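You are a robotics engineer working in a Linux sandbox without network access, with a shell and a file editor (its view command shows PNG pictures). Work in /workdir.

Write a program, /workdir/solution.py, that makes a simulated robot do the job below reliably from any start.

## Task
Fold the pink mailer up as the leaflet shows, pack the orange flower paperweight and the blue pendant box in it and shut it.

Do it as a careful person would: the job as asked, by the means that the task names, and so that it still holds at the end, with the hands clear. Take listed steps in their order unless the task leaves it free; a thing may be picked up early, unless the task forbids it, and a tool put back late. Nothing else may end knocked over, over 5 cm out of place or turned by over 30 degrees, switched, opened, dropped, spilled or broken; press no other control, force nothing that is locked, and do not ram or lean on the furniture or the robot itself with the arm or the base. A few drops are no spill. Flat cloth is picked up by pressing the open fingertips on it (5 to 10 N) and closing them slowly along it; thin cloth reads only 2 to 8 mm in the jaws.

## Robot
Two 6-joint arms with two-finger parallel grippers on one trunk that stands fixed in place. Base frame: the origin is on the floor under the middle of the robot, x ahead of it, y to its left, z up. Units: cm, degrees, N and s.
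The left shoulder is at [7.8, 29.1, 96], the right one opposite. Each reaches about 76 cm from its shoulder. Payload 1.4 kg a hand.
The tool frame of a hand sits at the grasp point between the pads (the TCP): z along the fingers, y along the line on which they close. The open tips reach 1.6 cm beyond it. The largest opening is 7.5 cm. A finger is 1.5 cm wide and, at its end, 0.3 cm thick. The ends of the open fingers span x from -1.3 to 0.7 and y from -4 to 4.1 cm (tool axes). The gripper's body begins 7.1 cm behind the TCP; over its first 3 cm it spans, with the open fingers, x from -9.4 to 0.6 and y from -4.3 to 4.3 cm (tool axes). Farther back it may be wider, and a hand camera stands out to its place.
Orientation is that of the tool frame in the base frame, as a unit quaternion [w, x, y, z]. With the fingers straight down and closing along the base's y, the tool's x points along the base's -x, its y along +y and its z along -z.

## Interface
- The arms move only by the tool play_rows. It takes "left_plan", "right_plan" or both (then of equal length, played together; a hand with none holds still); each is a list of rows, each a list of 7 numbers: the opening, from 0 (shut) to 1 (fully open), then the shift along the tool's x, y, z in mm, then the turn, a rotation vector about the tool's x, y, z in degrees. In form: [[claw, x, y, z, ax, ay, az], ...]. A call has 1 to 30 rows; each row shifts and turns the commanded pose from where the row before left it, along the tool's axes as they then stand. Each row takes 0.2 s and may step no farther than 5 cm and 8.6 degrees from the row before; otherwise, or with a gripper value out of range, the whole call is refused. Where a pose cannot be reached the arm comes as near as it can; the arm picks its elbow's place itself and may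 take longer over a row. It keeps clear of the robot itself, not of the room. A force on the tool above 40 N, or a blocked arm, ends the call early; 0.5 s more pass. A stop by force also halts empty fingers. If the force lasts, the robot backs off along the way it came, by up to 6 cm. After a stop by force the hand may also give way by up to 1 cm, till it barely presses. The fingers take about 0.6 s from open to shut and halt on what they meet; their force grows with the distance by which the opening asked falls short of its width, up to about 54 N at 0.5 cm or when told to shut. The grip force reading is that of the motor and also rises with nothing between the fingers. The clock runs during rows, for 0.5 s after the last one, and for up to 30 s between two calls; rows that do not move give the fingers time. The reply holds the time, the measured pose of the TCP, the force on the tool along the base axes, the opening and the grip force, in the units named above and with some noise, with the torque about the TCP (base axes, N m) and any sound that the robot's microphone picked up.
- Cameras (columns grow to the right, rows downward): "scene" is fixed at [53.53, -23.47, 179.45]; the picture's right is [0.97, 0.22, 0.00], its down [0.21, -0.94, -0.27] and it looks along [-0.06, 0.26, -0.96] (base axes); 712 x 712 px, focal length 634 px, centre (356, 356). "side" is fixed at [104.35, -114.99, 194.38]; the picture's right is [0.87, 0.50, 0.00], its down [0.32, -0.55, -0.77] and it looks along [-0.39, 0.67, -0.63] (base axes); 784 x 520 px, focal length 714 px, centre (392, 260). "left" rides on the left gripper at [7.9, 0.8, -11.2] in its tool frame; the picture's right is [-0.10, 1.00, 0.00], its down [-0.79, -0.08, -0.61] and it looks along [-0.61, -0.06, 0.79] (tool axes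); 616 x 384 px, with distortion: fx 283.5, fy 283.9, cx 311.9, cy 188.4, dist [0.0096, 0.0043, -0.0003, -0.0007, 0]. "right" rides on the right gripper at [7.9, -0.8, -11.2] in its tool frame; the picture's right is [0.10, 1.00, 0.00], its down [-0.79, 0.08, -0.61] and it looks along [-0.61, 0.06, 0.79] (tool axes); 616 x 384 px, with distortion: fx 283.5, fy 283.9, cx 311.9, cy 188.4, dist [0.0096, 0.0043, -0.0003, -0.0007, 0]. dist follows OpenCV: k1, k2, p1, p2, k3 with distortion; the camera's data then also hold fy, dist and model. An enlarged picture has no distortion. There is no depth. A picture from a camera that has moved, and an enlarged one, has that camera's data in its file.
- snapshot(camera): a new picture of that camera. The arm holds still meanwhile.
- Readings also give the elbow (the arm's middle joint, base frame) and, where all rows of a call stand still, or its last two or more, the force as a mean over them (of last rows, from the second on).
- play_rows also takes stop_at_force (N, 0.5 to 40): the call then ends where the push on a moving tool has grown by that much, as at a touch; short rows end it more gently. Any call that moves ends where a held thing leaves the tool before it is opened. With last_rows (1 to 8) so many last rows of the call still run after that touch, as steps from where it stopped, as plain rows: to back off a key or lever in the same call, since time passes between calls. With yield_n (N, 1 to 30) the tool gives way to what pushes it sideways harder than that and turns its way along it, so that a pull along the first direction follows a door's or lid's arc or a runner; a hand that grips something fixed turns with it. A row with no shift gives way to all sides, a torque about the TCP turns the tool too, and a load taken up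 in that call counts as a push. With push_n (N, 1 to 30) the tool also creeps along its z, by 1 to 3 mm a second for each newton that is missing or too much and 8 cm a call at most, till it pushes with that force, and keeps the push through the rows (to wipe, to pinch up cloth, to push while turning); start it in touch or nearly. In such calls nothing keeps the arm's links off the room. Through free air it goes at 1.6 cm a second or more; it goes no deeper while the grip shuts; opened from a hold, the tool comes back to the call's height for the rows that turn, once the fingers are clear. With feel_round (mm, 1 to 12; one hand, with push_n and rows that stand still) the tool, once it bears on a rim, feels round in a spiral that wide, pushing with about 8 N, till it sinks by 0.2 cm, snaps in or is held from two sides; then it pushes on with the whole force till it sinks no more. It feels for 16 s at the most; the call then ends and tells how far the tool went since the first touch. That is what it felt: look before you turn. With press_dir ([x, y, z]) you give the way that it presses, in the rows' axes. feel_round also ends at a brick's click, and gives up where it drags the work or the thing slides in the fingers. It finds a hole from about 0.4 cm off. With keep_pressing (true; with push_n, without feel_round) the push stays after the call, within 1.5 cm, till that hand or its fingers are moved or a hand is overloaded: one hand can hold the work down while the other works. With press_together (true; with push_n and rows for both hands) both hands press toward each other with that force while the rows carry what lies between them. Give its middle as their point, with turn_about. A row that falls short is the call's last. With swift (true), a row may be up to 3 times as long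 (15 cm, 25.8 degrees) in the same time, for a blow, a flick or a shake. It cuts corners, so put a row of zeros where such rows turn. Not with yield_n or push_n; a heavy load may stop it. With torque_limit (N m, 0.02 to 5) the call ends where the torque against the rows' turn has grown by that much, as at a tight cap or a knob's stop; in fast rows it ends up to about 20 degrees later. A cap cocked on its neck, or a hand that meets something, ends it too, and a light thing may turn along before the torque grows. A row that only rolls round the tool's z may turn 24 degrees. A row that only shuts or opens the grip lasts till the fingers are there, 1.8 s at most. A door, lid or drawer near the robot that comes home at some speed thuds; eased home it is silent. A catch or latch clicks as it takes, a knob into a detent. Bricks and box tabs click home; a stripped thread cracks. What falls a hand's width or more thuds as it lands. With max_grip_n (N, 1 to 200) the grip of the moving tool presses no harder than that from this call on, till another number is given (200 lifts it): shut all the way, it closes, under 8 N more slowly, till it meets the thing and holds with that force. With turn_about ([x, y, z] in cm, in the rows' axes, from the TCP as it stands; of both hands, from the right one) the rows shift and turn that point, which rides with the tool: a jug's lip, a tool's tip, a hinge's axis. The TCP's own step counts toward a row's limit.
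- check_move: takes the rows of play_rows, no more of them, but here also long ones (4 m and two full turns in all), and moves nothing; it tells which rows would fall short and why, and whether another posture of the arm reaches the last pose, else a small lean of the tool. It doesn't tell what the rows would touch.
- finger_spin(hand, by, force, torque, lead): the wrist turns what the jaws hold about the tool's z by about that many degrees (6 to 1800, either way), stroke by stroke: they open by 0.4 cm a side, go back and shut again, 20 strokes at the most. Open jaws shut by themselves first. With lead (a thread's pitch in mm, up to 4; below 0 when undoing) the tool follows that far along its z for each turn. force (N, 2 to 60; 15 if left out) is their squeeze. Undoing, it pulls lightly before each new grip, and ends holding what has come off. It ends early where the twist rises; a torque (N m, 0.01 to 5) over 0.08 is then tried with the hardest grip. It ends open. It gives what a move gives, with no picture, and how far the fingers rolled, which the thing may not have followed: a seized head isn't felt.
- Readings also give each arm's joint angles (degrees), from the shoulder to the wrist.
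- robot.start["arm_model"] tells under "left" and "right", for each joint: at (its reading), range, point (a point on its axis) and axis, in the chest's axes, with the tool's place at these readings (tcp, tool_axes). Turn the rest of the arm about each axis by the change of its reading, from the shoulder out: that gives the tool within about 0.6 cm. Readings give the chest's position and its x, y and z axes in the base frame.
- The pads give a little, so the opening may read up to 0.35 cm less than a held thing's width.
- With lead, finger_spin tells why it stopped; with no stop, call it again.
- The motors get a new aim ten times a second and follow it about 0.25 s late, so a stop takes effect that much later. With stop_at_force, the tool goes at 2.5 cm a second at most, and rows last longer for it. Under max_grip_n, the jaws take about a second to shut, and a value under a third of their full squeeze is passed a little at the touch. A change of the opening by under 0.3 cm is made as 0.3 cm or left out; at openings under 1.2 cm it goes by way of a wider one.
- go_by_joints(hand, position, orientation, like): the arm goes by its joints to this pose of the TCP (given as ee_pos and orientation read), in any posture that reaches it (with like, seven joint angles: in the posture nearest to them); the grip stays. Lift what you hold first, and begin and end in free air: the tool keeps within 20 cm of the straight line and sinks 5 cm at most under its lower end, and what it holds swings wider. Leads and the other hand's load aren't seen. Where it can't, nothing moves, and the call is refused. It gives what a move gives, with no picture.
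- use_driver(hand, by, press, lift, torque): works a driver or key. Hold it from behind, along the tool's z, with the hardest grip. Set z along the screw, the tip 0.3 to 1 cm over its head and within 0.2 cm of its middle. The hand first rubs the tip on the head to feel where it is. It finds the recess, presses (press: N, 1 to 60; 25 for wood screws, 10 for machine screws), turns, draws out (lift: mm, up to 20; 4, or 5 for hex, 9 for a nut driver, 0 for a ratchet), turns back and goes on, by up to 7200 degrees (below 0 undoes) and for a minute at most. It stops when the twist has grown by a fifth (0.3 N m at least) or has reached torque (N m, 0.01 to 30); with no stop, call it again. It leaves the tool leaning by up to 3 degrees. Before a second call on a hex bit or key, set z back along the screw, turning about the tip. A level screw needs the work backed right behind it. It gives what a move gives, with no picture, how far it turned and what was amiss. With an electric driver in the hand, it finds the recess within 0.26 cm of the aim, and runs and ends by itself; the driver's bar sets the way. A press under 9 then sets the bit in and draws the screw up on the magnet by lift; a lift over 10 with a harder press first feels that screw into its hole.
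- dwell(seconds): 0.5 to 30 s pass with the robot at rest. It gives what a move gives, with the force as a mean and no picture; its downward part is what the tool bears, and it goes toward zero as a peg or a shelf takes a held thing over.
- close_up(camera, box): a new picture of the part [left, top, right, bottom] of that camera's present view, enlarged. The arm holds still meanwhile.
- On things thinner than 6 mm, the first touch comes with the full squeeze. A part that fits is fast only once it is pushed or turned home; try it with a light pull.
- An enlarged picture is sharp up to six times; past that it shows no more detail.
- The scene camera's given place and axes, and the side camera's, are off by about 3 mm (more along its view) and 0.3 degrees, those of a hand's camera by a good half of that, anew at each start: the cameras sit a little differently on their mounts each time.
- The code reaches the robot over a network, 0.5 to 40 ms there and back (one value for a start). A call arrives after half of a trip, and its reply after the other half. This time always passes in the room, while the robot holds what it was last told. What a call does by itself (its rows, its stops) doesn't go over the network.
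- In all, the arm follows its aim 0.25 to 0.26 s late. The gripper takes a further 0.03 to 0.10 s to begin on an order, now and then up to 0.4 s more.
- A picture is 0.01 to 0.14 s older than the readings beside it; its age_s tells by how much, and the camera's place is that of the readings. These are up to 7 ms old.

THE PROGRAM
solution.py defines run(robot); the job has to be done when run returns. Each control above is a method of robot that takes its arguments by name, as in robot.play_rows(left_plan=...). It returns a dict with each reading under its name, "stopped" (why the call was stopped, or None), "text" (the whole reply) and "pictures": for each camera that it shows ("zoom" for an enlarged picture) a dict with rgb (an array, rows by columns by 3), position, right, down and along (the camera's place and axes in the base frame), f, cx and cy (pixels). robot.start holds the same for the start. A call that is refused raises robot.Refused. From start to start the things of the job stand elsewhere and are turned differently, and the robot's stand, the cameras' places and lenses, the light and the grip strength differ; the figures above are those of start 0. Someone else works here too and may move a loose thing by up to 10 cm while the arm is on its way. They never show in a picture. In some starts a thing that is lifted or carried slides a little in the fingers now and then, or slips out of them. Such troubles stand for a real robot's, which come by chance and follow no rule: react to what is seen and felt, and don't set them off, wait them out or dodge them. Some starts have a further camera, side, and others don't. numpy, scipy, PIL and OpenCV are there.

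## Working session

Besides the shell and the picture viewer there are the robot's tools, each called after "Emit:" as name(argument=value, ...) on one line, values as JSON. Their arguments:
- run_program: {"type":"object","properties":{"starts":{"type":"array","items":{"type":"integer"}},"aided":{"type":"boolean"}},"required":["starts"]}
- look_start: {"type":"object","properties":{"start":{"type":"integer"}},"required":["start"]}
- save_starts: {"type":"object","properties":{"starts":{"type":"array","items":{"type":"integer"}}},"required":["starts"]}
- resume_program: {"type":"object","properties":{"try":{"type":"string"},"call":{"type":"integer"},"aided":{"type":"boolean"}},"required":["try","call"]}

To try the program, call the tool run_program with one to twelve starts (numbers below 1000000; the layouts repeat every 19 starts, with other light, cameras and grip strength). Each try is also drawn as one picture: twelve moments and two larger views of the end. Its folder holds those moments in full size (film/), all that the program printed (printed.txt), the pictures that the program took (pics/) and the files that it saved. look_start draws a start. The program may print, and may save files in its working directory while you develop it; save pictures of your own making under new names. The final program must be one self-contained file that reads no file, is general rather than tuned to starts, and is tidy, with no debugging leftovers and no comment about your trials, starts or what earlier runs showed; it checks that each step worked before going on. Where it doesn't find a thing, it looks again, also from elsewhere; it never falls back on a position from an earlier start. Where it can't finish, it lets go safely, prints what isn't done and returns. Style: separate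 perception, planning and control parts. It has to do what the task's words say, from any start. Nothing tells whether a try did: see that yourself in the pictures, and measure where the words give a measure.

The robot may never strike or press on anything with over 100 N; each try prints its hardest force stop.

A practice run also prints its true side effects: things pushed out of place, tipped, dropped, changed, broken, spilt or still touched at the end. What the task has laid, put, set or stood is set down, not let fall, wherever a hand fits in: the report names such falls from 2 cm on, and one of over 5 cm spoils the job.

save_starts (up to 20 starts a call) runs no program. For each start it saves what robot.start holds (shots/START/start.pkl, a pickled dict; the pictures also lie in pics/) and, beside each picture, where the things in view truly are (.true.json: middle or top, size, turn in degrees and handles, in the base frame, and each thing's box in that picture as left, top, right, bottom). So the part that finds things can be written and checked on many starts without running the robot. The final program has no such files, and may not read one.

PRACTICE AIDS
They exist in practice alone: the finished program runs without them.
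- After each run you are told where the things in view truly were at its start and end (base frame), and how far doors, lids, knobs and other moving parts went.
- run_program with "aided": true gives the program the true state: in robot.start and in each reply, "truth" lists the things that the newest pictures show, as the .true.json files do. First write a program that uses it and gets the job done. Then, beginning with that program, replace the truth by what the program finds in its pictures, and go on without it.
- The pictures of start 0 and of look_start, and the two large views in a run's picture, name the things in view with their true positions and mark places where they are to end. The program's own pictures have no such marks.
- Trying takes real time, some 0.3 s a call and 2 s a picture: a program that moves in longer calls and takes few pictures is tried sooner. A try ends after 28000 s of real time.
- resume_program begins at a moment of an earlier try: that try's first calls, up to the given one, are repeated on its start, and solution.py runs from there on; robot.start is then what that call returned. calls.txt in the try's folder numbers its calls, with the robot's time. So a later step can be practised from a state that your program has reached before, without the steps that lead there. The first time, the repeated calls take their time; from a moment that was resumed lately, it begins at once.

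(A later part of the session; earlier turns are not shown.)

Emit:
run_program(starts=[120,98,118,122,114,124,125,126,127,128,129,130], aided=true)

```text
start 120: the program ran to its end; ended at 1616 s after 843 calls; force stops 0; side effects: none; picture: runs/108_start120/film.png
truly, at the start (base frame, cm): pink mailer middle [38.7, 16.0, 74.1], turned -102.0 degrees; orange flower paperweight middle [47.7, -12.2, 76.2], turned 88.0 degrees; pink mailer inside top [39.1, 15.9, 74.3], turned -102.0 degrees; blue pendant box middle [37.2, -11.9, 76.1], turned 93.0 degrees; pink mailer left front ear middle [33.6, 28.1, 74.1], turned to -0.0 degrees (shut 90.0, open 0.0); pink mailer left inner wall middle [42.5, 32.9, 74.1], turned to -0.0 degrees (shut 90.0, open 0.0); pink mailer left wall top middle [41.9, 30.1, 74.1], turned to -0.0 degrees (shut 90.0, open 0.0); pink mailer left outer wall middle [41.2, 27.2, 74.1], turned to -0.0 degrees (shut 90.0, open 0.0); pink mailer front wall middle [31.1, 17.6, 74.1], turned to 0.0 degrees (shut 90.0, open 0.0); pink mailer left back ear middle [48.5, 24.8, 74.1], turned to 0.0 degrees (shut 90.0, open 0.0); purple gift board middle [41.7, -12.0, 74.5], turned 88.0 degrees
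truly, at the end (base frame, cm): pink mailer middle [39.1, 8.6, 74.1], turned -81.0 degrees; orange flower paperweight middle [41.2, 5.1, 75.4], turned 149.0 degrees; pink mailer inside top [39.5, 8.7, 74.3], turned -81.0 degrees; blue pendant box middle [38.8, 11.9, 75.3], turned 98.0 degrees; pink mailer left wall top middle [37.8, 17.1, 79.5], turned to 80.2 degrees (shut 90.0, open 0.0); pink mailer left front ear middle [34.9, 16.6, 76.7], turned to 89.4 degrees (shut 90.0, open 0.0); pink mailer left outer wall middle [37.8, 17.4, 76.8], turned to 89.6 degrees (shut 90.0, open 0.0); pink mailer left lid wing middle [38.0, 16.2, 77.3], turned to 91.1 degrees (shut 90.0, open 0.0); pink mailer left inner wall middle [37.9, 16.7, 77.0], turned to 98.9 degrees (shut 90.0, open 0.0); pink mailer left back ear middle [40.7, 17.5, 76.6], turned to 89.5 degrees (shut 90.0, open 0.0); pink mailer lid middle [39.2, 8.6, 79.2], turned to 91.3 degrees (shut 90.0, open 0.0); pink mailer front wall middle [34.0, 7.9, 76.8], turned to 89.3 degrees (shut 90.0, open 0.0); pink mailer tuck flap middle [34.3, 7.9, 76.7], turned to 88.2 degrees (shut 90.0, open 0.0); purple gift board middle [41.7, -12.0, 74.5], turned 88.0 degrees; pink mailer back wall middle [44.2, 9.4, 76.8], turned to 91.2 degrees (shut 90.0, open 0.0); pink mailer right wall top middle [40.4, 0.2, 79.5], turned to 82.5 degrees (shut 90.0, open 0.0)
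truly, parts that move: pink mailer left front ear turns from 90 (shut) to 0 (open) degrees: -0 at the start, -70.7 to 158.8 on the way, 89.4 at the end; pink mailer left inner wall turns from 90 (shut) to 0 (open) degrees: -0 at the start, -0.1 to 107 on the way, 98.9 at the end; pink mailer left wall top turns from 90 (shut) to 0 (open) degrees: -0 at the start, -0 to 88.4 on the way, 80.2 at the end; pink mailer left outer wall turns from 90 (shut) to 0 (open) degrees: -0 at the start, -0.1 to 90.7 on the way, 89.6 at the end; pink mailer front wall turns from 90 (shut) to 0 (open) degrees: 0 at the start, 0 to 158.5 on the way, 89.3 at the end; pink mailer left back ear turns from 90 (shut) to 0 (open) degrees: 0 at the start, 0 to 154.4 on the way, 89.5 at the end; pink mailer back wall turns from 90 (shut) to 0 (open) degrees: -0 at the start, -0.6 to 91.5 on the way, 91.2 at the end; pink mailer right front ear turns from 90 (shut) to 0 (open) degrees: -0 at the start, -70.7 to 164.7 on the way, 89.4 at the end
IW=3
MARK 719  stage 7 t 0 real 2225
  plan right 16
   in_place [-0.    0.    0.08] 0.91 100
LOOK [ 39.68   8.7  -80.01] FW=92 BW=91 L=-2 RFE=92 RBE=88 ROW=90 RWT=80 RIW=100 RLW=92 LFE=92 LBE=88 LOW=90 LWT=80 LIW=100 LLW=92 agree 0.92 cpu 1.7
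TRUE [ 39.    8.6 -80. ] FW=91 BW=90 RFE=89 RBE=89 ROW=90 RWT=82 RIW=97 RLW=91 LFE=90 LBE=89 LOW=90 LWT=80 LIW=99 LLW=91 | err [ 0.68  0.1  -0.01] RIW=3
MARK 744  stage 7 t 0 real 2305
STAGE tuck the lid in
STEP bend the tuck flap call 744
  plan right 13
   in_place [-0.    0.    0.12] 0.94 88
LOOK [ 39.53   8.88 -79.19] FW=92 BW=90 L=-2 TF=57 RFE=92 RBE=88 ROW=90 RWT=80 RIW=100 RLW=92 LFE=92 LBE=88 LOW=90 LWT=80 LIW=100 LLW=92 agree 0.94 cpu 5.0
TRUE [ 38.9   8.8 -79. ] FW=91 BW=89 TF=56 RFE=90 RBE=89 ROW=90 RWT=82 RIW=97 RLW=91 LFE=90 LBE=89 LOW=90 LWT=80 LIW=99 LLW=91 | err [ 0.63  0.08 -0.19] RIW=3
MARK 767  stage 8 t 0 real 2408
STEP fold in the tuck flap call 767
  plan left 1
   in_place [0.01 0.   0.02] 0.93 243
TEXT 782 ['stopped in row 1 (left hand): the held thing left the tool; the commanded pose is now the measured one']
TEXT 785 ['stopped in row 4 (left hand): the held thing left the tool; the commanded pose is now the measured one']
LOOK [ 39.21   8.95 -80.43] FW=92 BW=90 TF=79 RFE=84 RBE=88 ROW=90 RWT=80 RIW=100 RLW=91 LFE=92 LBE=88 LOW=90 LWT=80 LIW=100 LLW=92 agree 0.96 cpu 4.2
TRUE [ 38.5   8.8 -80. ] FW=91 BW=90 TF=77 RFE=90 RBE=89 ROW=90 RWT=82 RIW=97 RLW=91 LFE=89 LBE=89 LOW=90 LWT=80 LIW=99 LLW=91 | err [ 0.71  0.15 -0.43] RFE=-6 RIW=3
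MARK 794  stage 8 t 0 real 2471
STEP tip the lid call 794
  plan left 5
   in_place [ 0.02 -0.    0.11] 0.95 224
LOOK [ 38.63   8.59 -81.06] FW=92 BW=91 L=31 TF=78 RFE=84 RBE=88 ROW=90 RWT=80 RIW=100 RLW=92 LFE=92 LBE=88 LOW=90 LWT=80 LIW=100 LLW=92 agree 0.95 cpu 6.8
TRUE [ 38.    8.5 -81. ] FW=91 BW=91 L=30 TF=77 RFE=89 RBE=89 ROW=90 RWT=82 RIW=97 RLW=91 LFE=90 LBE=90 LOW=90 LWT=80 LIW=99 LLW=91 | err [ 0.63  0.09 -0.06] RFE=-5 RIW=3
MARK 817  stage 8 t 0 real 2546
STEP shut the lid call 817
  plan left 0
   in_place [ 0.01 -0.   -0.01] 0.87 47
LOOK [ 39.81   8.81 -81.42] FW=90 BW=92 L=90 TF=104 RFE=84 RBE=88 ROW=89 RWT=80 RIW=100 RLW=72 LFE=92 LBE=88 LOW=91 LWT=80 LIW=100 LLW=66 agree 0.94 cpu 6.3
TRUE [ 39.1   8.6 -81. ] FW=89 BW=91 L=91 TF=88 RFE=89 RBE=89 ROW=90 RWT=82 RIW=97 RLW=91 LFE=89 LBE=90 LOW=90 LWT=80 LIW=99 LLW=91 | err [ 0.71  0.21 -0.42] TF=16 RFE=-5 RIW=3 RLW=-19 LLW=-25
MARK 843  stage 8 t 0 real 2615

start 98: the program ran to its end; ended at 1386 s after 724 calls; force stops 0; side effects: none; picture: runs/108_start98/film.png
truly, at the start (base frame, cm): pink mailer middle [41.2, 17.9, 74.1], turned -63.0 degrees; orange flower paperweight middle [43.4, -19.4, 76.2], turned -81.0 degrees; pink mailer inside top [41.6, 18.1, 74.3], turned -63.0 degrees; blue pendant box middle [53.8, -17.8, 76.1], turned -76.0 degrees; pink mailer front wall middle [34.3, 14.3, 74.1], turned to 0.0 degrees (shut 90.0, open 0.0); pink mailer left front ear middle [29.5, 23.9, 74.1], turned to -0.0 degrees (shut 90.0, open 0.0); pink mailer left outer wall middle [35.9, 28.1, 74.1], turned to -0.0 degrees (shut 90.0, open 0.0); pink mailer left wall top middle [34.6, 30.8, 74.1], turned to -0.0 degrees (shut 90.0, open 0.0); pink mailer right front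 ear middle [39.3, 4.9, 74.1], turned to -0.0 degrees (shut 90.0, open 0.0); pink mailer left inner wall middle [33.2, 33.4, 74.1], turned to -0.0 degrees (shut 90.0, open 0.0); pink mailer right outer wall middle [46.5, 7.7, 74.1], turned to -0.0 degrees (shut 90.0, open 0.0); pink mailer back wall middle [48.1, 21.5, 74.1], turned to -0.0 degrees (shut 90.0, open 0.0); pink mailer left back ear middle [43.1, 30.9, 74.1], turned to 0.0 degrees (shut 90.0, open 0.0); pink mailer right wall top middle [47.8, 5.0, 74.1], turned to -0.0 degrees (shut 90.0, open 0.0); pink mailer right back ear middle [52.9, 11.9, 74.1], turned to 0.0 degrees (shut 90.0, open 0.0); pink mailer right inner wall middle [49.2, 2.4, 74.1], turned to -0.0 degrees (shut 90.0, open 0.0)
truly, at the end (base frame, cm): pink mailer middle [41.6, 12.9, 74.1], turned -80.0 degrees; orange flower paperweight middle [43.1, 9.8, 75.4], turned -1.0 degrees; pink mailer inside top [42.0, 12.9, 74.3], turned -80.0 degrees; blue pendant box middle [42.2, 16.6, 75.3], turned -80.0 degrees; pink mailer left wall top middle [40.2, 21.3, 79.5], turned to 81.0 degrees (shut 90.0, open 0.0); pink mailer left front ear middle [37.3, 20.8, 76.7], turned to 89.4 degrees (shut 90.0, open 0.0); pink mailer left lid wing middle [40.4, 20.5, 77.4], turned to 88.8 degrees (shut 90.0, open 0.0); pink mailer left outer wall middle [40.2, 21.6, 76.8], turned to 89.5 degrees (shut 90.0, open 0.0); pink mailer left inner wall middle [40.3, 20.9, 77.0], turned to 98.1 degrees (shut 90.0, open 0.0); pink mailer left back ear middle [43.0, 21.8, 76.6], turned to 89.5 degrees (shut 90.0, open 0.0); pink mailer lid middle [41.7, 12.9, 79.3], turned to 90.1 degrees (shut 90.0, open 0.0); pink mailer tuck flap middle [36.8, 12.1,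 76.9], turned to 89.5 degrees (shut 90.0, open 0.0); pink mailer front wall middle [36.5, 12.0, 76.8], turned to 89.3 degrees (shut 90.0, open 0.0); pink mailer back wall middle [46.7, 13.7, 76.8], turned to 91.2 degrees (shut 90.0, open 0.0); purple gift board middle [49.3, -18.5, 74.5], turned -81.0 degrees; pink mailer right wall top middle [43.1, 4.5, 79.5], turned to 80.4 degrees (shut 90.0, open 0.0)
truly, parts that move: pink mailer front wall turns from 90 (shut) to 0 (open) degrees: 0 at the start, 0 to 151.7 on the way, 89.3 at the end; pink mailer left front ear turns from 90 (shut) to 0 (open) degrees: -0 at the start, -48.3 to 152.9 on the way, 89.4 at the end; pink mailer left outer wall turns from 90 (shut) to 0 (open) degrees: -0 at the start, -0.1 to 90.5 on the way, 89.5 at the end; pink mailer left wall top turns from 90 (shut) to 0 (open) degrees: -0 at the start, -0.1 to 96.3 on the way, 81 at the end; pink mailer right front ear turns from 90 (shut) to 0 (open) degrees: -0 at the start, -48.3 to 160.1 on the way, 89.4 at the end; pink mailer left inner wall turns from 90 (shut) to 0 (open) degrees: -0 at the start, -0 to 109 on the way, 98.1 at the end; pink mailer right outer wall turns from 90 (shut) to 0 (open) degrees: -0 at the start, -0.1 to 90.8 on the way, 89.6 at the end; pink mailer back wall turns from 90 (shut) to 0 (open) degrees: -0 at the start, -0.1 to 91.5 on the way, 91.2 at the end
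3 LFE=92 LBE=94 LOW=90 LWT=80 LIW=100 LLW=90 agree 0.87 cpu 4.2
TRUE [ 40.9  13.8 -82. ] FW=90 BW=90 RFE=89 RBE=89 ROW=90 RWT=80 RIW=99 RLW=63 LFE=89 LBE=89 LOW=90 LWT=81 LIW=98 LLW=90 | err [0.05 0.03 0.16] LBE=5
MARK 606  stage 7 t 0 real 1858
STEP fold in the right lid wing call 606
  plan right 18
   in_place [-0.01  0.02 -0.14] 0.87 183
LOOK [ 40.64  13.62 -82.53] FW=91 BW=92 L=-2 TF=1 RFE=92 RBE=88 ROW=91 RWT=80 RIW=100 RLW=93 LFE=92 LBE=94 LOW=90 LWT=80 LIW=100 LLW=90 agree 0.85 cpu 2.6
TRUE [ 40.6  13.6 -83. ] FW=90 BW=90 RFE=89 RBE=89 ROW=90 RWT=80 RIW=99 RLW=92 LFE=89 LBE=89 LOW=90 LWT=81 LIW=98 LLW=90 | err [0.04 0.02 0.47] LBE=5
MARK 630  stage 7 t 0 real 1941
STAGE tuck the lid in
STEP bend the tuck flap call 630
  plan left 14
   in_place [-0.01  0.03 -0.14] 0.83 166
LOOK [ 40.58  13.49 -82.82] FW=91 BW=91 TF=57 RFE=92 RBE=88 ROW=91 RWT=80 RIW=100 RLW=93 LFE=92 LBE=94 LOW=90 LWT=80 LIW=100 LLW=86 agree 0.90 cpu 3.0
TRUE [ 40.5  13.5 -83. ] FW=90 BW=89 L=1 TF=56 RFE=90 RBE=89 ROW=90 RWT=80 RIW=99 RLW=92 LFE=89 LBE=89 LOW=90 LWT=81 LIW=98 LLW=86 | err [ 0.08 -0.01  0.18] LBE=5
MARK 654  stage 8 t 0 real 2051
STEP fold in the tuck flap call 654
  plan left 0
   in_place [-0.    0.04 -0.23] 0.81 70
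LOOK [ 41.57  13.18 -79.5 ] FW=91 BW=92 TF=83 RFE=92 RBE=88 ROW=91 RWT=80 RIW=100 RLW=93 LFE=92 LBE=94 LOW=90 LWT=80 LIW=100 LLW=86 agree 0.90 cpu 6.2
TRUE [ 41.6  13.1 -80. ] FW=90 BW=91 L=1 TF=81 RFE=90 RBE=89 ROW=90 RWT=80 RIW=99 RLW=92 LFE=89 LBE=90 LOW=90 LWT=81 LIW=98 LLW=86 | err [-0.03  0.08  0.5 ] LBE=4
MARK 677  stage 8 t 0 real 2113
STEP tip the lid call 677
  plan left 9
   in_place [-0.01  0.03 -0.12] 0.82 64
LOOK [ 41.03  12.74 -79.68] FW=91 BW=92 L=32 TF=84 RFE=92 RBE=88 ROW=91 RWT=80 RIW=100 RLW=93 LFE=92 LBE=94 LOW=90 LWT=80 LIW=100 LLW=91 agree 0.93 cpu 7.1
TRUE [ 41.   12.7 -80. ] FW=91 BW=91 L=32 TF=82 RFE=90 RBE=90 ROW=90 RWT=80 RIW=99 RLW=92 LFE=89 LBE=90 LOW=90 LWT=81 LIW=98 LLW=88 | err [0.03 0.04 0.32] LBE=4
MARK 697  stage 8 t 0 real 2175
STEP shut the lid call 697
  plan left 0
   in_place [-0.01  0.01 -0.09] 0.90 99
LOOK [ 41.65  12.92 -80.34] FW=90 BW=92 L=90 TF=86 RFE=92 RBE=88 ROW=91 RWT=80 RIW=100 RLW=73 LFE=88 LBE=94 LOW=90 LWT=80 LIW=100 LLW=65 agree 0.94 cpu 13.6
TRUE [ 41.6  12.9 -80. ] FW=89 BW=91 L=90 TF=90 RFE=89 RBE=90 ROW=90 RWT=80 RIW=99 RLW=92 LFE=89 LBE=90 LOW=90 LWT=81 LIW=98 LLW=89 | err [ 0.05  0.02 -0.34] TF=-4 RLW=-19 LBE=4 LLW=-23
MARK 724  stage 8 t 0 real 2266

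start 118: the program ran to its end; ended at 1657 s after 836 calls; force stops 0; side effects: none; picture: runs/108_start118/film.png
truly, at the start (base frame, cm): pink mailer middle [33.0, 10.8, 74.1], turned -62.0 degrees; orange flower paperweight middle [59.1, -12.7, 76.2], turned 30.0 degrees; pink mailer inside top [33.3, 11.0, 74.3], turned -62.0 degrees; blue pendant box middle [53.8, -3.6, 76.1], turned 35.0 degrees; pink mailer right inner wall middle [41.0, -4.6, 74.1], turned to -0.0 degrees (shut 90.0, open 0.0); pink mailer right wall top middle [39.7, -2.1, 74.1], turned to -0.0 degrees (shut 90.0, open 0.0); pink mailer right front ear middle [31.2, -2.3, 74.1], turned to -0.0 degrees (shut 90.0, open 0.0); pink mailer left outer wall middle [27.7, 21.0, 74.1], turned to -0.0 degrees (shut 90.0, open 0.0); pink mailer right outer wall middle [38.3, 0.6, 74.1], turned to -0.0 degrees (shut 90.0, open 0.0); pink mailer left wall top middle [26.3, 23.6, 74.1], turned to -0.0 degrees (shut 90.0, open 0.0); pink mailer left front ear middle [21.2, 16.8, 74.1], turned to -0.0 degrees (shut 90.0, open 0.0); pink mailer left back ear middle [34.8, 23.8, 74.1], turned to 0.0 degrees (shut 90.0, open 0.0); pink mailer front wall middle [26.1, 7.2, 74.1], turned to 0.0 degrees (shut 90.0, open 0.0); pink mailer left inner wall middle [25.0, 26.2, 74.1], turned to -0.0 degrees (shut 90.0, open 0.0); pink mailer back wall middle [39.9, 14.4, 74.1], turned to -0.0 degrees (shut 90.0, open 0.0); purple gift board middle [56.1, -7.5, 74.5], turned 30.0 degrees
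truly, at the end (base frame, cm): pink mailer middle [38.4, 11.5, 74.1], turned -80.0 degrees; orange flower paperweight middle [40.3, 8.0, 75.4], turned 26.0 degrees; pink mailer inside top [38.8, 11.5, 74.3], turned -80.0 degrees; blue pendant box middle [38.4, 14.7, 75.3], turned 100.0 degrees; pink mailer left wall top middle [37.0, 19.9, 79.5], turned to 81.3 degrees (shut 90.0, open 0.0); pink mailer left front ear middle [34.1, 19.4, 76.7], turned to 89.4 degrees (shut 90.0, open 0.0); pink mailer left outer wall middle [37.0, 20.2, 76.8], turned to 89.5 degrees (shut 90.0, open 0.0); pink mailer left lid wing middle [37.2, 19.0, 77.4], turned to 91.1 degrees (shut 90.0, open 0.0); pink mailer left inner wall middle [37.1, 19.5, 77.0], turned to 97.8 degrees (shut 90.0, open 0.0); pink mailer left back ear middle [39.9, 20.4, 76.6], turned to 89.5 degrees (shut 90.0, open 0.0); pink mailer lid middle [38.5, 11.5, 79.3], turned to 91.0 degrees (shut 90.0, open 0.0); pink mailer tuck flap middle [33.6, 10.7, 76.8], turned to 88.5 degrees (shut 90.0, open 0.0); pink mailer front wall middle [33.3, 10.6, 76.8], turned to 89.3 degrees (shut 90.0, open 0.0); pink mailer back wall middle [43.5, 12.3, 76.8], turned to 91.1 degrees (shut 90.0, open 0.0); pink mailer right wall top middle [39.9, 3.1, 79.5], turned to 82.3 degrees (shut 90.0, open 0.0); pink mailer right lid wing middle [39.8, 3.9, 77.4], turned to 91.1 degrees (shut 90.0, open 0.0)
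truly, parts that move: pink mailer right inner wall turns from 90 (shut) to 0 (open) degrees: -0 at the start, -0 to 103.8 on the way, 96.9 at the end; pink mailer right wall top turns from 90 (shut) to 0 (open) degrees: -0 at the start, -0.1 to 97.6 on the way, 82.3 at the end; pink mailer right front ear turns from 90 (shut) to 0 (open) degrees: -0 at the start, -43.4 to 157.3 on the way, 89.4 at the end; pink mailer left outer wall turns from 90 (shut) to 0 (open) degrees: -0 at the start, -0.2 to 90.6 on the way, 89.5 at the end; pink mailer right outer wall turns from 90 (shut) to 0 (open) degrees: -0 at the start, -0.1 to 90.7 on the way, 89.5 at the end; pink mailer left wall top turns from 90 (shut) to 0 (open) degrees: -0 at the start, -0.2 to 96.7 on the way, 81.3 at the end; pink mailer left front ear turns from 90 (shut) to 0 (open) degrees: -0 at the start, -43.4 to 157.3 on the way, 89.4 at the end; pink mailer left back ear turns from 90 (shut) to 0 (open) degrees: 0 at the start, 0 to 151.6 on the way, 89.5 at the end
OW=90 LWT=81 LIW=98 LLW=91 | err [ 0.75 -0.13  0.22] RIW=3 LFE=5
MARK 718  stage 7 t 0 real 2278
STEP fold in the right lid wing call 718
  plan right 14
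   in_place [-0.    0.02  0.19] 0.92 117
LOOK [ 39.64  11.59 -80.76] FW=91 BW=91 RFE=88 RBE=88 ROW=91 RWT=80 RIW=100 RLW=93 LFE=95 LBE=91 LOW=90 LWT=80 LIW=100 LLW=92 agree 0.92 cpu 3.6
TRUE [ 38.9  11.7 -81. ] FW=91 BW=90 RFE=89 RBE=89 ROW=90 RWT=82 RIW=97 RLW=91 LFE=89 LBE=89 LOW=90 LWT=81 LIW=98 LLW=91 | err [ 0.74 -0.11  0.24] RIW=3 LFE=5
MARK 743  stage 7 t 0 real 2380
STAGE tuck the lid in
STEP bend the tuck flap call 743
  plan right 11
   in_place [-0.    0.03  0.06] 0.90 87
LOOK [ 39.61  11.67 -79.96] FW=92 BW=90 L=-2 TF=59 RFE=85 RBE=88 ROW=91 RWT=80 RIW=100 RLW=93 LFE=95 LBE=91 LOW=90 LWT=80 LIW=100 LLW=92 agree 0.91 cpu 4.5
TRUE [ 38.9  11.8 -80. ] FW=91 BW=89 L=-1 TF=57 RFE=89 RBE=89 ROW=90 RWT=82 RIW=97 RLW=91 LFE=89 LBE=89 LOW=90 LWT=81 LIW=98 LLW=91 | err [ 0.71 -0.13  0.04] RFE=-4 RIW=3 LFE=5
MARK 767  stage 8 t 0 real 2493
STEP fold in the tuck flap call 767
  plan left 1
   in_place [0.01 0.02 0.04] 0.90 158
LOOK [ 39.4   11.65 -79.7 ] FW=91 BW=91 L=-2 TF=80 RFE=88 RBE=88 ROW=91 RWT=80 RIW=100 RLW=93 LFE=95 LBE=91 LOW=90 LWT=80 LIW=100 LLW=91 agree 0.95 cpu 5.0
TRUE [ 38.7  11.8 -80. ] FW=91 BW=90 L=-1 TF=78 RFE=89 RBE=89 ROW=90 RWT=82 RIW=97 RLW=91 LFE=89 LBE=89 LOW=90 LWT=81 LIW=98 LLW=91 | err [ 0.7  -0.15  0.3 ] RIW=3 LFE=5
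MARK 784  stage 8 t 0 real 2540
STEP tip the lid call 784
  plan left 6
   in_place [0.01 0.01 0.11] 0.94 109
TEXT 802 ['stopped in row 10 (left hand): the held thing left the tool; the commanded pose is now the measured one']
LOOK [ 38.79  11.26 -80.5 ] FW=92 BW=91 L=30 TF=79 RFE=88 RBE=88 ROW=91 RWT=80 RIW=100 RLW=92 LFE=95 LBE=91 LOW=90 LWT=80 LIW=100 LLW=93 agree 0.95 cpu 6.2
TRUE [ 38.   11.4 -80. ] FW=91 BW=91 L=29 TF=80 RFE=89 RBE=89 ROW=90 RWT=82 RIW=97 RLW=91 LFE=89 LBE=90 LOW=90 LWT=81 LIW=98 LLW=91 | err [ 0.79 -0.14 -0.5 ] RIW=3 LFE=5
MARK 812  stage 8 t 0 real 2608
STEP shut the lid call 812
  plan left 0
   in_place [0.   0.03 0.08] 0.89 49
LOOK [ 39.25  11.37 -80.55] FW=90 BW=91 L=90 TF=86 RFE=88 RBE=88 ROW=90 RWT=80 RIW=100 RLW=72 LFE=95 LBE=91 LOW=90 LWT=80 LIW=100 LLW=62 agree 0.91 cpu 11.3
TRUE [ 38.4  11.5 -80. ] FW=89 BW=91 L=91 TF=88 RFE=89 RBE=89 ROW=90 RWT=82 RIW=97 RLW=91 LFE=89 LBE=90 LOW=90 LWT=81 LIW=98 LLW=91 | err [ 0.85 -0.13 -0.55] RIW=3 RLW=-19 LFE=5 LLW=-29
MARK 836  stage 8 t 0 real 2678

start 122: the program ran to its end; ended at 1607 s after 833 calls; force stops 0; side effects: none; picture: runs/108_start122/film.png
truly, at the start (base frame, cm): pink mailer middle [32.8, 13.3, 74.1], turned -72.0 degrees; orange flower paperweight middle [60.9, -16.5, 76.2], turned 2.0 degrees; pink mailer inside top [33.2, 13.5, 74.3], turned -72.0 degrees; blue pendant box middle [60.5, -6.0, 76.1], turned 7.0 degrees; pink mailer left outer wall middle [29.4, 24.3, 74.1], turned to -0.0 degrees (shut 90.0, open 0.0); pink mailer front wall middle [25.4, 11.0, 74.1], turned to 0.0 degrees (shut 90.0, open 0.0); pink mailer left front ear middle [22.3, 21.3, 74.1], turned to -0.0 degrees (shut 90.0, open 0.0); pink mailer left wall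 top middle [28.5, 27.1, 74.1], turned to -0.0 degrees (shut 90.0, open 0.0); pink mailer back wall middle [40.3, 15.7, 74.1], turned to -0.0 degrees (shut 90.0, open 0.0); pink mailer left back ear middle [36.9, 25.9, 74.1], turned to 0.0 degrees (shut 90.0, open 0.0); pink mailer left inner wall middle [27.6, 29.9, 74.1], turned to -0.0 degrees (shut 90.0, open 0.0); pink mailer right front ear middle [28.8, 0.8, 74.1], turned to -0.0 degrees (shut 90.0, open 0.0); pink mailer right outer wall middle [36.3, 2.4, 74.1], turned to -0.0 degrees (shut 90.0, open 0.0); pink mailer left lid wing middle [44.7, 27.2, 74.1], turned to 0.0 degrees (shut 90.0, open 0.0); pink mailer lid middle [47.6, 18.0, 74.1], turned to -0.0 degrees (shut 90.0, open 0.0); pink mailer right back ear middle [43.4, 5.4, 74.1], turned to 0.0 degrees (shut 90.0, open 0.0)
truly, at the end (base frame, cm): pink mailer middle [42.7, 13.2, 74.1], turned -89.0 degrees; orange flower paperweight middle [43.7, 9.2, 75.4], turned -7.0 degrees; pink mailer inside top [43.1, 13.2, 74.3], turned -89.0 degrees; blue pendant box middle [43.1, 16.9, 75.3], turned -88.0 degrees; pink mailer left wall top middle [42.6, 21.8, 79.5], turned to 86.8 degrees (shut 90.0, open 0.0); pink mailer left front ear middle [39.6, 21.7, 76.7], turned to 89.4 degrees (shut 90.0, open 0.0); pink mailer left lid wing middle [42.6, 20.9, 77.4], turned to 91.4 degrees (shut 90.0, open 0.0); pink mailer left outer wall middle [42.6, 22.1, 76.8], turned to 89.5 degrees (shut 90.0, open 0.0); pink mailer left inner wall middle [42.6, 21.4, 76.9], turned to 92.5 degrees (shut 90.0, open 0.0); pink mailer left back ear middle [45.4, 21.8, 76.6], turned to 89.4 degrees (shut 90.0, open 0.0); pink mailer lid middle [42.7, 13.2, 79.3], turned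 to 90.9 degrees (shut 90.0, open 0.0); pink mailer front wall middle [37.5, 13.2, 76.8], turned to 89.3 degrees (shut 90.0, open 0.0); pink mailer tuck flap middle [37.8, 13.2, 76.8], turned to 88.7 degrees (shut 90.0, open 0.0); pink mailer back wall middle [47.8, 13.3, 76.8], turned to 91.2 degrees (shut 90.0, open 0.0); pink mailer right wall top middle [42.8, 4.7, 79.5], turned to 80.1 degrees (shut 90.0, open 0.0); pink mailer right lid wing middle [42.8, 5.5, 77.4], turned to 89.9 degrees (shut 90.0, open 0.0)
truly, parts that move: pink mailer left outer wall turns from 90 (shut) to 0 (open) degrees: -0 at the start, -0.1 to 90.5 on the way, 89.5 at the end; pink mailer front wall turns from 90 (shut) to 0 (open) degrees: 0 at the start, 0 to 155.7 on the way, 89.3 at the end; pink mailer left front ear turns from 90 (shut) to 0 (open) degrees: -0 at the start, -61.6 to 153.1 on the way, 89.4 at the end; pink mailer left wall top turns from 90 (shut) to 0 (open) degrees: -0 at the start, -0 to 92.5 on the way, 86.8 at the end; pink mailer back wall turns from 90 (shut) to 0 (open) degrees: -0 at the start, -0.1 to 91.5 on the way, 91.2 at the end; pink mailer left back ear turns from 90 (shut) to 0 (open) degrees: 0 at the start, -1.2 to 153.2 on the way, 89.4 at the end; pink mailer left inner wall turns from 90 (shut) to 0 (open) degrees: -0 at the start, -0.1 to 103 on the way, 92.5 at the end; pink mailer right front ear turns from 90 (shut) to 0 (open) degrees: -0 at the start, -61.6 to 152.2 on the way, 89.4 at the end
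09  stage 7 t 0 real 2194
STEP fold in the right lid wing call 709
  plan right 17
   in_place [ 0.    0.02 -0.19] 0.94 144
LOOK [ 43.36  13.83 -86.55] FW=91 BW=91 L=-1 RFE=96 RBE=88 ROW=91 RWT=80 RIW=100 RLW=91 LFE=92 LBE=84 LOW=89 LWT=80 LIW=100 LLW=92 agree 0.95 cpu 4.4
TRUE [ 42.8  13.5 -87. ] FW=91 BW=90 TF=-1 RFE=90 RBE=89 ROW=90 RWT=80 RIW=99 RLW=90 LFE=89 LBE=89 LOW=90 LWT=88 LIW=92 LLW=92 | err [0.56 0.33 0.45] RFE=7 LBE=-5 LWT=-8 LIW=8
MARK 733  stage 7 t 0 real 2296
STAGE tuck the lid in
STEP bend the tuck flap call 733
  plan right 14
   in_place [ 0.01  0.02 -0.16] 0.93 159
LOOK [ 43.38  13.96 -86.33] FW=91 BW=90 L=-1 TF=59 RFE=96 RBE=88 ROW=91 RWT=80 RIW=100 RLW=91 LFE=92 LBE=84 LOW=89 LWT=80 LIW=100 LLW=92 agree 0.96 cpu 5.5
TRUE [ 42.8  13.6 -87. ] FW=91 BW=89 TF=58 RFE=90 RBE=89 ROW=90 RWT=80 RIW=99 RLW=90 LFE=89 LBE=89 LOW=90 LWT=87 LIW=92 LLW=91 | err [0.58 0.36 0.67] RFE=7 LBE=-5 LWT=-7 LIW=8
MARK 757  stage 8 t 0 real 2398
STEP fold in the tuck flap call 757
  plan left 3
   in_place [-0.    0.   -0.05] 0.95 233
LOOK [ 42.87  13.95 -86.87] FW=91 BW=91 L=-1 TF=83 RFE=96 RBE=88 ROW=91 RWT=80 RIW=100 RLW=91 LFE=92 LBE=84 LOW=90 LWT=80 LIW=100 LLW=92 agree 0.95 cpu 4.6
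TRUE [ 42.3  13.6 -87. ] FW=91 BW=90 TF=82 RFE=90 RBE=89 ROW=90 RWT=80 RIW=99 RLW=90 LFE=89 LBE=89 LOW=90 LWT=87 LIW=92 LLW=91 | err [0.57 0.35 0.13] RFE=7 LBE=-5 LWT=-7 LIW=8
MARK 779  stage 8 t 0 real 2459
STEP tip the lid call 779
  plan left 10
   in_place [0.01 0.01 0.02] 0.95 191
TEXT 797 ['stopped in row 3 (left hand): the held thing left the tool; the commanded pose is now the measured one']
LOOK [ 42.69  13.5  -88.23] FW=91 BW=91 L=31 TF=83 RFE=96 RBE=88 ROW=91 RWT=80 RIW=100 RLW=91 LFE=92 LBE=84 LOW=90 LWT=80 LIW=100 LLW=93 agree 0.96 cpu 13.3
TRUE [ 42.1  13.1 -88. ] FW=91 BW=91 L=32 TF=82 RFE=90 RBE=89 ROW=90 RWT=80 RIW=99 RLW=90 LFE=89 LBE=89 LOW=90 LWT=87 LIW=92 LLW=91 | err [ 0.59  0.4  -0.23] RFE=7 LBE=-5 LWT=-7 LIW=8
MARK 807  stage 8 t 0 real 2551
STEP shut the lid call 807
  plan left 0
   in_place [-0.02  0.03  0.02] 0.89 50
LOOK [ 43.23  13.59 -89.13] FW=90 BW=92 L=90 TF=84 RFE=112 RBE=88 ROW=91 RWT=80 RIW=100 RLW=73 LFE=92 LBE=84 LOW=90 LWT=80 LIW=100 LLW=67 agree 0.95 cpu 11.9
TRUE [ 42.7  13.2 -89. ] FW=89 BW=91 L=91 TF=89 RFE=89 RBE=89 ROW=90 RWT=80 RIW=99 RLW=90 LFE=89 LBE=89 LOW=90 LWT=87 LIW=92 LLW=91 | err [ 0.53  0.39 -0.13] TF=-5 RFE=22 RLW=-17 LBE=-5 LWT=-7 LIW=8 LLW=-24
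MARK 833  stage 8 t 0 real 2627

start 114: the program ran to its end; ended at 1599 s after 834 calls; force stops 0; side effects: none; picture: runs/108_start114/film.png
truly, at the start (base frame, cm): pink mailer middle [39.1, 13.8, 74.1], turned -58.0 degrees; orange flower paperweight middle [53.4, -9.9, 76.2], turned -124.0 degrees; pink mailer inside top [39.4, 14.0, 74.3], turned -58.0 degrees; blue pendant box middle [62.1, -15.8, 76.1], turned -119.0 degrees; pink mailer left outer wall middle [33.0, 23.5, 74.1], turned to -0.0 degrees (shut 90.0, open 0.0); pink mailer front wall middle [32.5, 9.6, 74.1], turned to 0.0 degrees (shut 90.0, open 0.0); pink mailer left front ear middle [26.9, 18.8, 74.1], turned to -0.0 degrees (shut 90.0, open 0.0); pink mailer left wall top middle [31.4, 26.0, 74.1], turned to -0.0 degrees (shut 90.0, open 0.0); pink mailer back wall middle [45.7, 17.9, 74.1], turned to -0.0 degrees (shut 90.0, open 0.0); pink mailer left back ear middle [39.9, 26.9, 74.1], turned to 0.0 degrees (shut 90.0, open 0.0); pink mailer left inner wall middle [29.9, 28.5, 74.1], turned to -0.0 degrees (shut 90.0, open 0.0); pink mailer right outer wall middle [45.2, 4.0, 74.1], turned to -0.0 degrees (shut 90.0, open 0.0); pink mailer right front ear middle [38.2, 0.6, 74.1], turned to -0.0 degrees (shut 90.0, open 0.0); pink mailer left lid wing middle [47.1, 30.1, 74.1], turned to 0.0 degrees (shut 90.0, open 0.0); pink mailer lid middle [52.2, 21.9, 74.1], turned to -0.0 degrees (shut 90.0, open 0.0); pink mailer right back ear middle [51.2, 8.7, 74.1], turned to 0.0 degrees (shut 90.0, open 0.0)
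truly, at the end (base frame, cm): pink mailer middle [43.0, 5.7, 74.1], turned -80.0 degrees; orange flower paperweight middle [44.8, 1.8, 75.4], turned -82.0 degrees; pink mailer inside top [43.4, 5.8, 74.3], turned -80.0 degrees; blue pendant box middle [42.6, 9.2, 75.3], turned -79.0 degrees; pink mailer left wall top middle [41.6, 14.1, 79.5], turned to 82.5 degrees (shut 90.0, open 0.0); pink mailer left front ear middle [38.7, 13.6, 76.7], turned to 89.5 degrees (shut 90.0, open 0.0); pink mailer left outer wall middle [41.6, 14.4, 76.8], turned to 89.5 degrees (shut 90.0, open 0.0); pink mailer left inner wall middle [41.7, 13.7, 77.0], turned to 96.6 degrees (shut 90.0, open 0.0); pink mailer left lid wing middle [41.8, 13.2, 77.3], turned to 92.5 degrees (shut 90.0, open 0.0); pink mailer left back ear middle [44.4, 14.6, 76.6], turned to 89.5 degrees (shut 90.0, open 0.0); pink mailer lid middle [43.1, 5.7, 79.2], turned to 91.5 degrees (shut 90.0, open 0.0); mailer leaflet middle [61.1, 44.1, 87.3], turned -34.0 degrees; pink mailer front wall middle [37.9, 4.8, 76.8], turned to 89.3 degrees (shut 90.0, open 0.0); pink mailer tuck flap middle [38.2, 4.9, 76.7], turned to 88.0 degrees (shut 90.0, open 0.0); pink mailer back wall middle [48.1, 6.5, 76.8], turned to 91.2 degrees (shut 90.0, open 0.0); pink mailer right wall top middle [44.4, -2.7, 79.5], turned to 81.3 degrees (shut 90.0, open 0.0)
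truly, parts that move: pink mailer left outer wall turns from 90 (shut) to 0 (open) degrees: -0 at the start, -0.1 to 90.6 on the way, 89.5 at the end; pink mailer front wall turns from 90 (shut) to 0 (open) degrees: 0 at the start, 0 to 156.3 on the way, 89.3 at the end; pink mailer left front ear turns from 90 (shut) to 0 (open) degrees: -0 at the start, -63.8 to 158 on the way, 89.5 at the end; pink mailer left wall top turns from 90 (shut) to 0 (open) degrees: -0 at the start, -0 to 92.8 on the way, 82.5 at the end; pink mailer back wall turns from 90 (shut) to 0 (open) degrees: -0 at the start, -0.1 to 91.5 on the way, 91.2 at the end; pink mailer left back ear turns from 90 (shut) to 0 (open) degrees: 0 at the start, 0 to 150.7 on the way, 89.5 at the end; pink mailer left inner wall turns from 90 (shut) to 0 (open) degrees: -0 at the start, -0.1 to 107.4 on the way, 96.6 at the end; pink mailer right outer wall turns from 90 (shut) to 0 (open) degrees: -0 at the start, -0.1 to 90.6 on the way, 89.5 at the end
80 RIW=100 RLW=65 LFE=88 LBE=90 LOW=89 LWT=80 LIW=100 LLW=92 agree 0.92 cpu 5.0
TRUE [ 42.    5.6 -81. ] FW=91 BW=90 RFE=90 RBE=89 ROW=90 RWT=81 RIW=98 RLW=63 LFE=89 LBE=89 LOW=90 LWT=82 LIW=97 LLW=93 | err [0.1  0.42 0.9 ] LIW=3
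MARK 716  stage 7 t 0 real 2140
STEP fold in the right lid wing call 716
  plan right 10
   in_place [-0.    0.07 -0.05] 0.91 117
LOOK [ 42.23   6.01 -80.3 ] FW=92 BW=91 RFE=88 RBE=90 ROW=90 RWT=80 RIW=100 RLW=92 LFE=88 LBE=90 LOW=89 LWT=80 LIW=100 LLW=92 agree 0.90 cpu 2.9
TRUE [ 42.1   5.6 -81. ] FW=91 BW=91 RFE=90 RBE=90 ROW=90 RWT=81 RIW=98 RLW=90 LFE=89 LBE=89 LOW=90 LWT=82 LIW=97 LLW=92 | err [0.13 0.41 0.7 ] LIW=3
MARK 738  stage 7 t 0 real 2230
STAGE tuck the lid in
STEP bend the tuck flap call 738
  plan right 10
   in_place [-0.02  0.11 -0.11] 0.88 92
LOOK [ 42.39   6.1  -79.43] FW=92 BW=90 TF=57 RFE=88 RBE=90 ROW=90 RWT=80 RIW=100 RLW=92 LFE=88 LBE=90 LOW=89 LWT=80 LIW=100 LLW=91 agree 0.90 cpu 5.5
TRUE [ 42.2   5.7 -80. ] FW=91 BW=90 TF=56 RFE=90 RBE=90 ROW=90 RWT=81 RIW=98 RLW=90 LFE=90 LBE=89 LOW=90 LWT=82 LIW=97 LLW=92 | err [0.19 0.4  0.57] LIW=3
MARK 759  stage 8 t 0 real 2345
STEP fold in the tuck flap call 759
  plan left 2
   in_place [-0.01  0.03 -0.07] 0.90 177
LOOK [ 41.91   5.98 -79.47] FW=91 BW=90 TF=79 RFE=88 RBE=90 ROW=91 RWT=80 RIW=100 RLW=92 LFE=88 LBE=90 LOW=89 LWT=80 LIW=100 LLW=92 agree 0.93 cpu 5.4
TRUE [ 41.8   5.6 -80. ] FW=91 BW=90 TF=77 RFE=90 RBE=89 ROW=90 RWT=81 RIW=98 RLW=90 LFE=89 LBE=89 LOW=90 LWT=82 LIW=97 LLW=92 | err [0.11 0.38 0.53] LIW=3
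MARK 782  stage 8 t 0 real 2406
STEP tip the lid call 782
  plan left 8
   in_place [-0.01  0.04 -0.07] 0.94 128
LOOK [ 42.14   5.87 -80.75] FW=91 BW=90 L=33 TF=80 RFE=88 RBE=90 ROW=91 RWT=80 RIW=100 RLW=92 LFE=88 LBE=90 LOW=90 LWT=80 LIW=100 LLW=96 agree 0.94 cpu 11.2
TRUE [ 41.9   5.4 -81. ] FW=90 BW=91 L=31 TF=82 RFE=90 RBE=89 ROW=90 RWT=81 RIW=98 RLW=90 LFE=89 LBE=89 LOW=90 LWT=82 LIW=97 LLW=92 | err [0.24 0.47 0.25] LIW=3 LLW=3
MARK 805  stage 8 t 0 real 2486
STEP shut the lid call 805
  plan left 0
   in_place [0.   0.02 0.01] 0.92 83
LOOK [ 43.19   6.14 -80.01] FW=90 BW=91 L=91 TF=88 RFE=108 RBE=90 ROW=90 RWT=80 RIW=100 RLW=72 LFE=88 LBE=90 LOW=90 LWT=80 LIW=100 LLW=60 agree 0.93 cpu 13.2
TRUE [ 43.    5.7 -80. ] FW=89 BW=91 L=92 TF=88 RFE=90 RBE=89 ROW=90 RWT=81 RIW=98 RLW=89 LFE=90 LBE=90 LOW=90 LWT=82 LIW=97 LLW=92 | err [ 0.19  0.44 -0.01] RFE=18 RLW=-17 LIW=3 LLW=-33
MARK 834  stage 8 t 0 real 2589

start 124: the program ran to its end; ended at 2105 s after 1053 calls; force stops 1, the hardest at 40 N; side effects: none; picture: runs/108_start124/film.png
truly, at the start (base frame, cm): pink mailer middle [26.6, -7.8, 74.1], turned -60.0 degrees; orange flower paperweight middle [35.4, -51.9, 76.2], turned 17.0 degrees; pink mailer inside top [26.9, -7.6, 74.3], turned -60.0 degrees; blue pendant box middle [32.4, -41.9, 76.1], turned 22.0 degrees; purple gift board middle [33.7, -46.2, 74.5], turned 17.0 degrees; pink mailer back wall middle [33.3, -3.8, 74.1], turned to -0.0 degrees (shut 90.0, open 0.0); pink mailer left back ear middle [27.7, 5.3, 74.1], turned to 0.0 degrees (shut 90.0, open 0.0); pink mailer left outer wall middle [20.8, 2.1, 74.1], turned to -0.0 degrees (shut 90.0, open 0.0); pink mailer left wall top middle [19.2, 4.7, 74.1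], turned to -0.0 degrees (shut 90.0, open 0.0); pink mailer front wall middle [19.9, -11.7, 74.1], turned to 0.0 degrees (shut 90.0, open 0.0); pink mailer lid middle [39.9, 0.0, 74.1], turned to -0.0 degrees (shut 90.0, open 0.0); pink mailer left lid wing middle [35.1, 8.4, 74.1], turned to 0.0 degrees (shut 90.0, open 0.0); pink mailer left front ear middle [14.5, -2.4, 74.1], turned to -0.0 degrees (shut 90.0, open 0.0); pink mailer left inner wall middle [17.8, 7.2, 74.1], turned to -0.0 degrees (shut 90.0, open 0.0); pink mailer right back ear middle [38.6, -13.1, 74.1], turned to 0.0 degrees (shut 90.0, open 0.0); pink mailer right outer wall middle [32.4, -17.7, 74.1], turned to -0.0 degrees (shut 90.0, open 0.0)
truly, at the end (base frame, cm): pink mailer middle [42.4, 4.0, 74.1], turned -90.0 degrees; orange flower paperweight middle [43.8, 0.3, 75.4], turned 110.0 degrees; pink mailer inside top [42.8, 4.0, 74.3], turned -90.0 degrees; blue pendant box middle [42.9, 7.4, 75.3], turned 89.0 degrees; purple gift board middle [33.7, -46.2, 74.5], turned 17.0 degrees; pink mailer left wall top middle [42.3, 12.5, 79.5], turned to 81.2 degrees (shut 90.0, open 0.0); pink mailer left front ear middle [39.3, 12.4, 76.7], turned to 89.4 degrees (shut 90.0, open 0.0); pink mailer left outer wall middle [42.3, 12.8, 76.8], turned to 89.5 degrees (shut 90.0, open 0.0); pink mailer left inner wall middle [42.3, 12.1, 77.0], turned to 98.0 degrees (shut 90.0, open 0.0); pink mailer left lid wing middle [42.4, 11.6, 77.3], turned to 90.4 degrees (shut 90.0, open 0.0); pink mailer left back ear middle [45.1, 12.5, 76.6], turned to 89.5 degrees (shut 90.0, open 0.0); pink mailer right wall top middle [42.4, -4.6, 79.5], turned to 79.7 degrees (shut 90.0, open 0.0); pink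 mailer lid middle [42.4, 4.0, 79.2], turned to 91.4 degrees (shut 90.0, open 0.0); pink mailer front wall middle [37.2, 3.9, 76.8], turned to 89.3 degrees (shut 90.0, open 0.0); pink mailer tuck flap middle [37.5, 3.9, 76.7], turned to 88.1 degrees (shut 90.0, open 0.0); pink mailer right front ear middle [39.5, -4.6, 76.7], turned to 89.4 degrees (shut 90.0, open 0.0)
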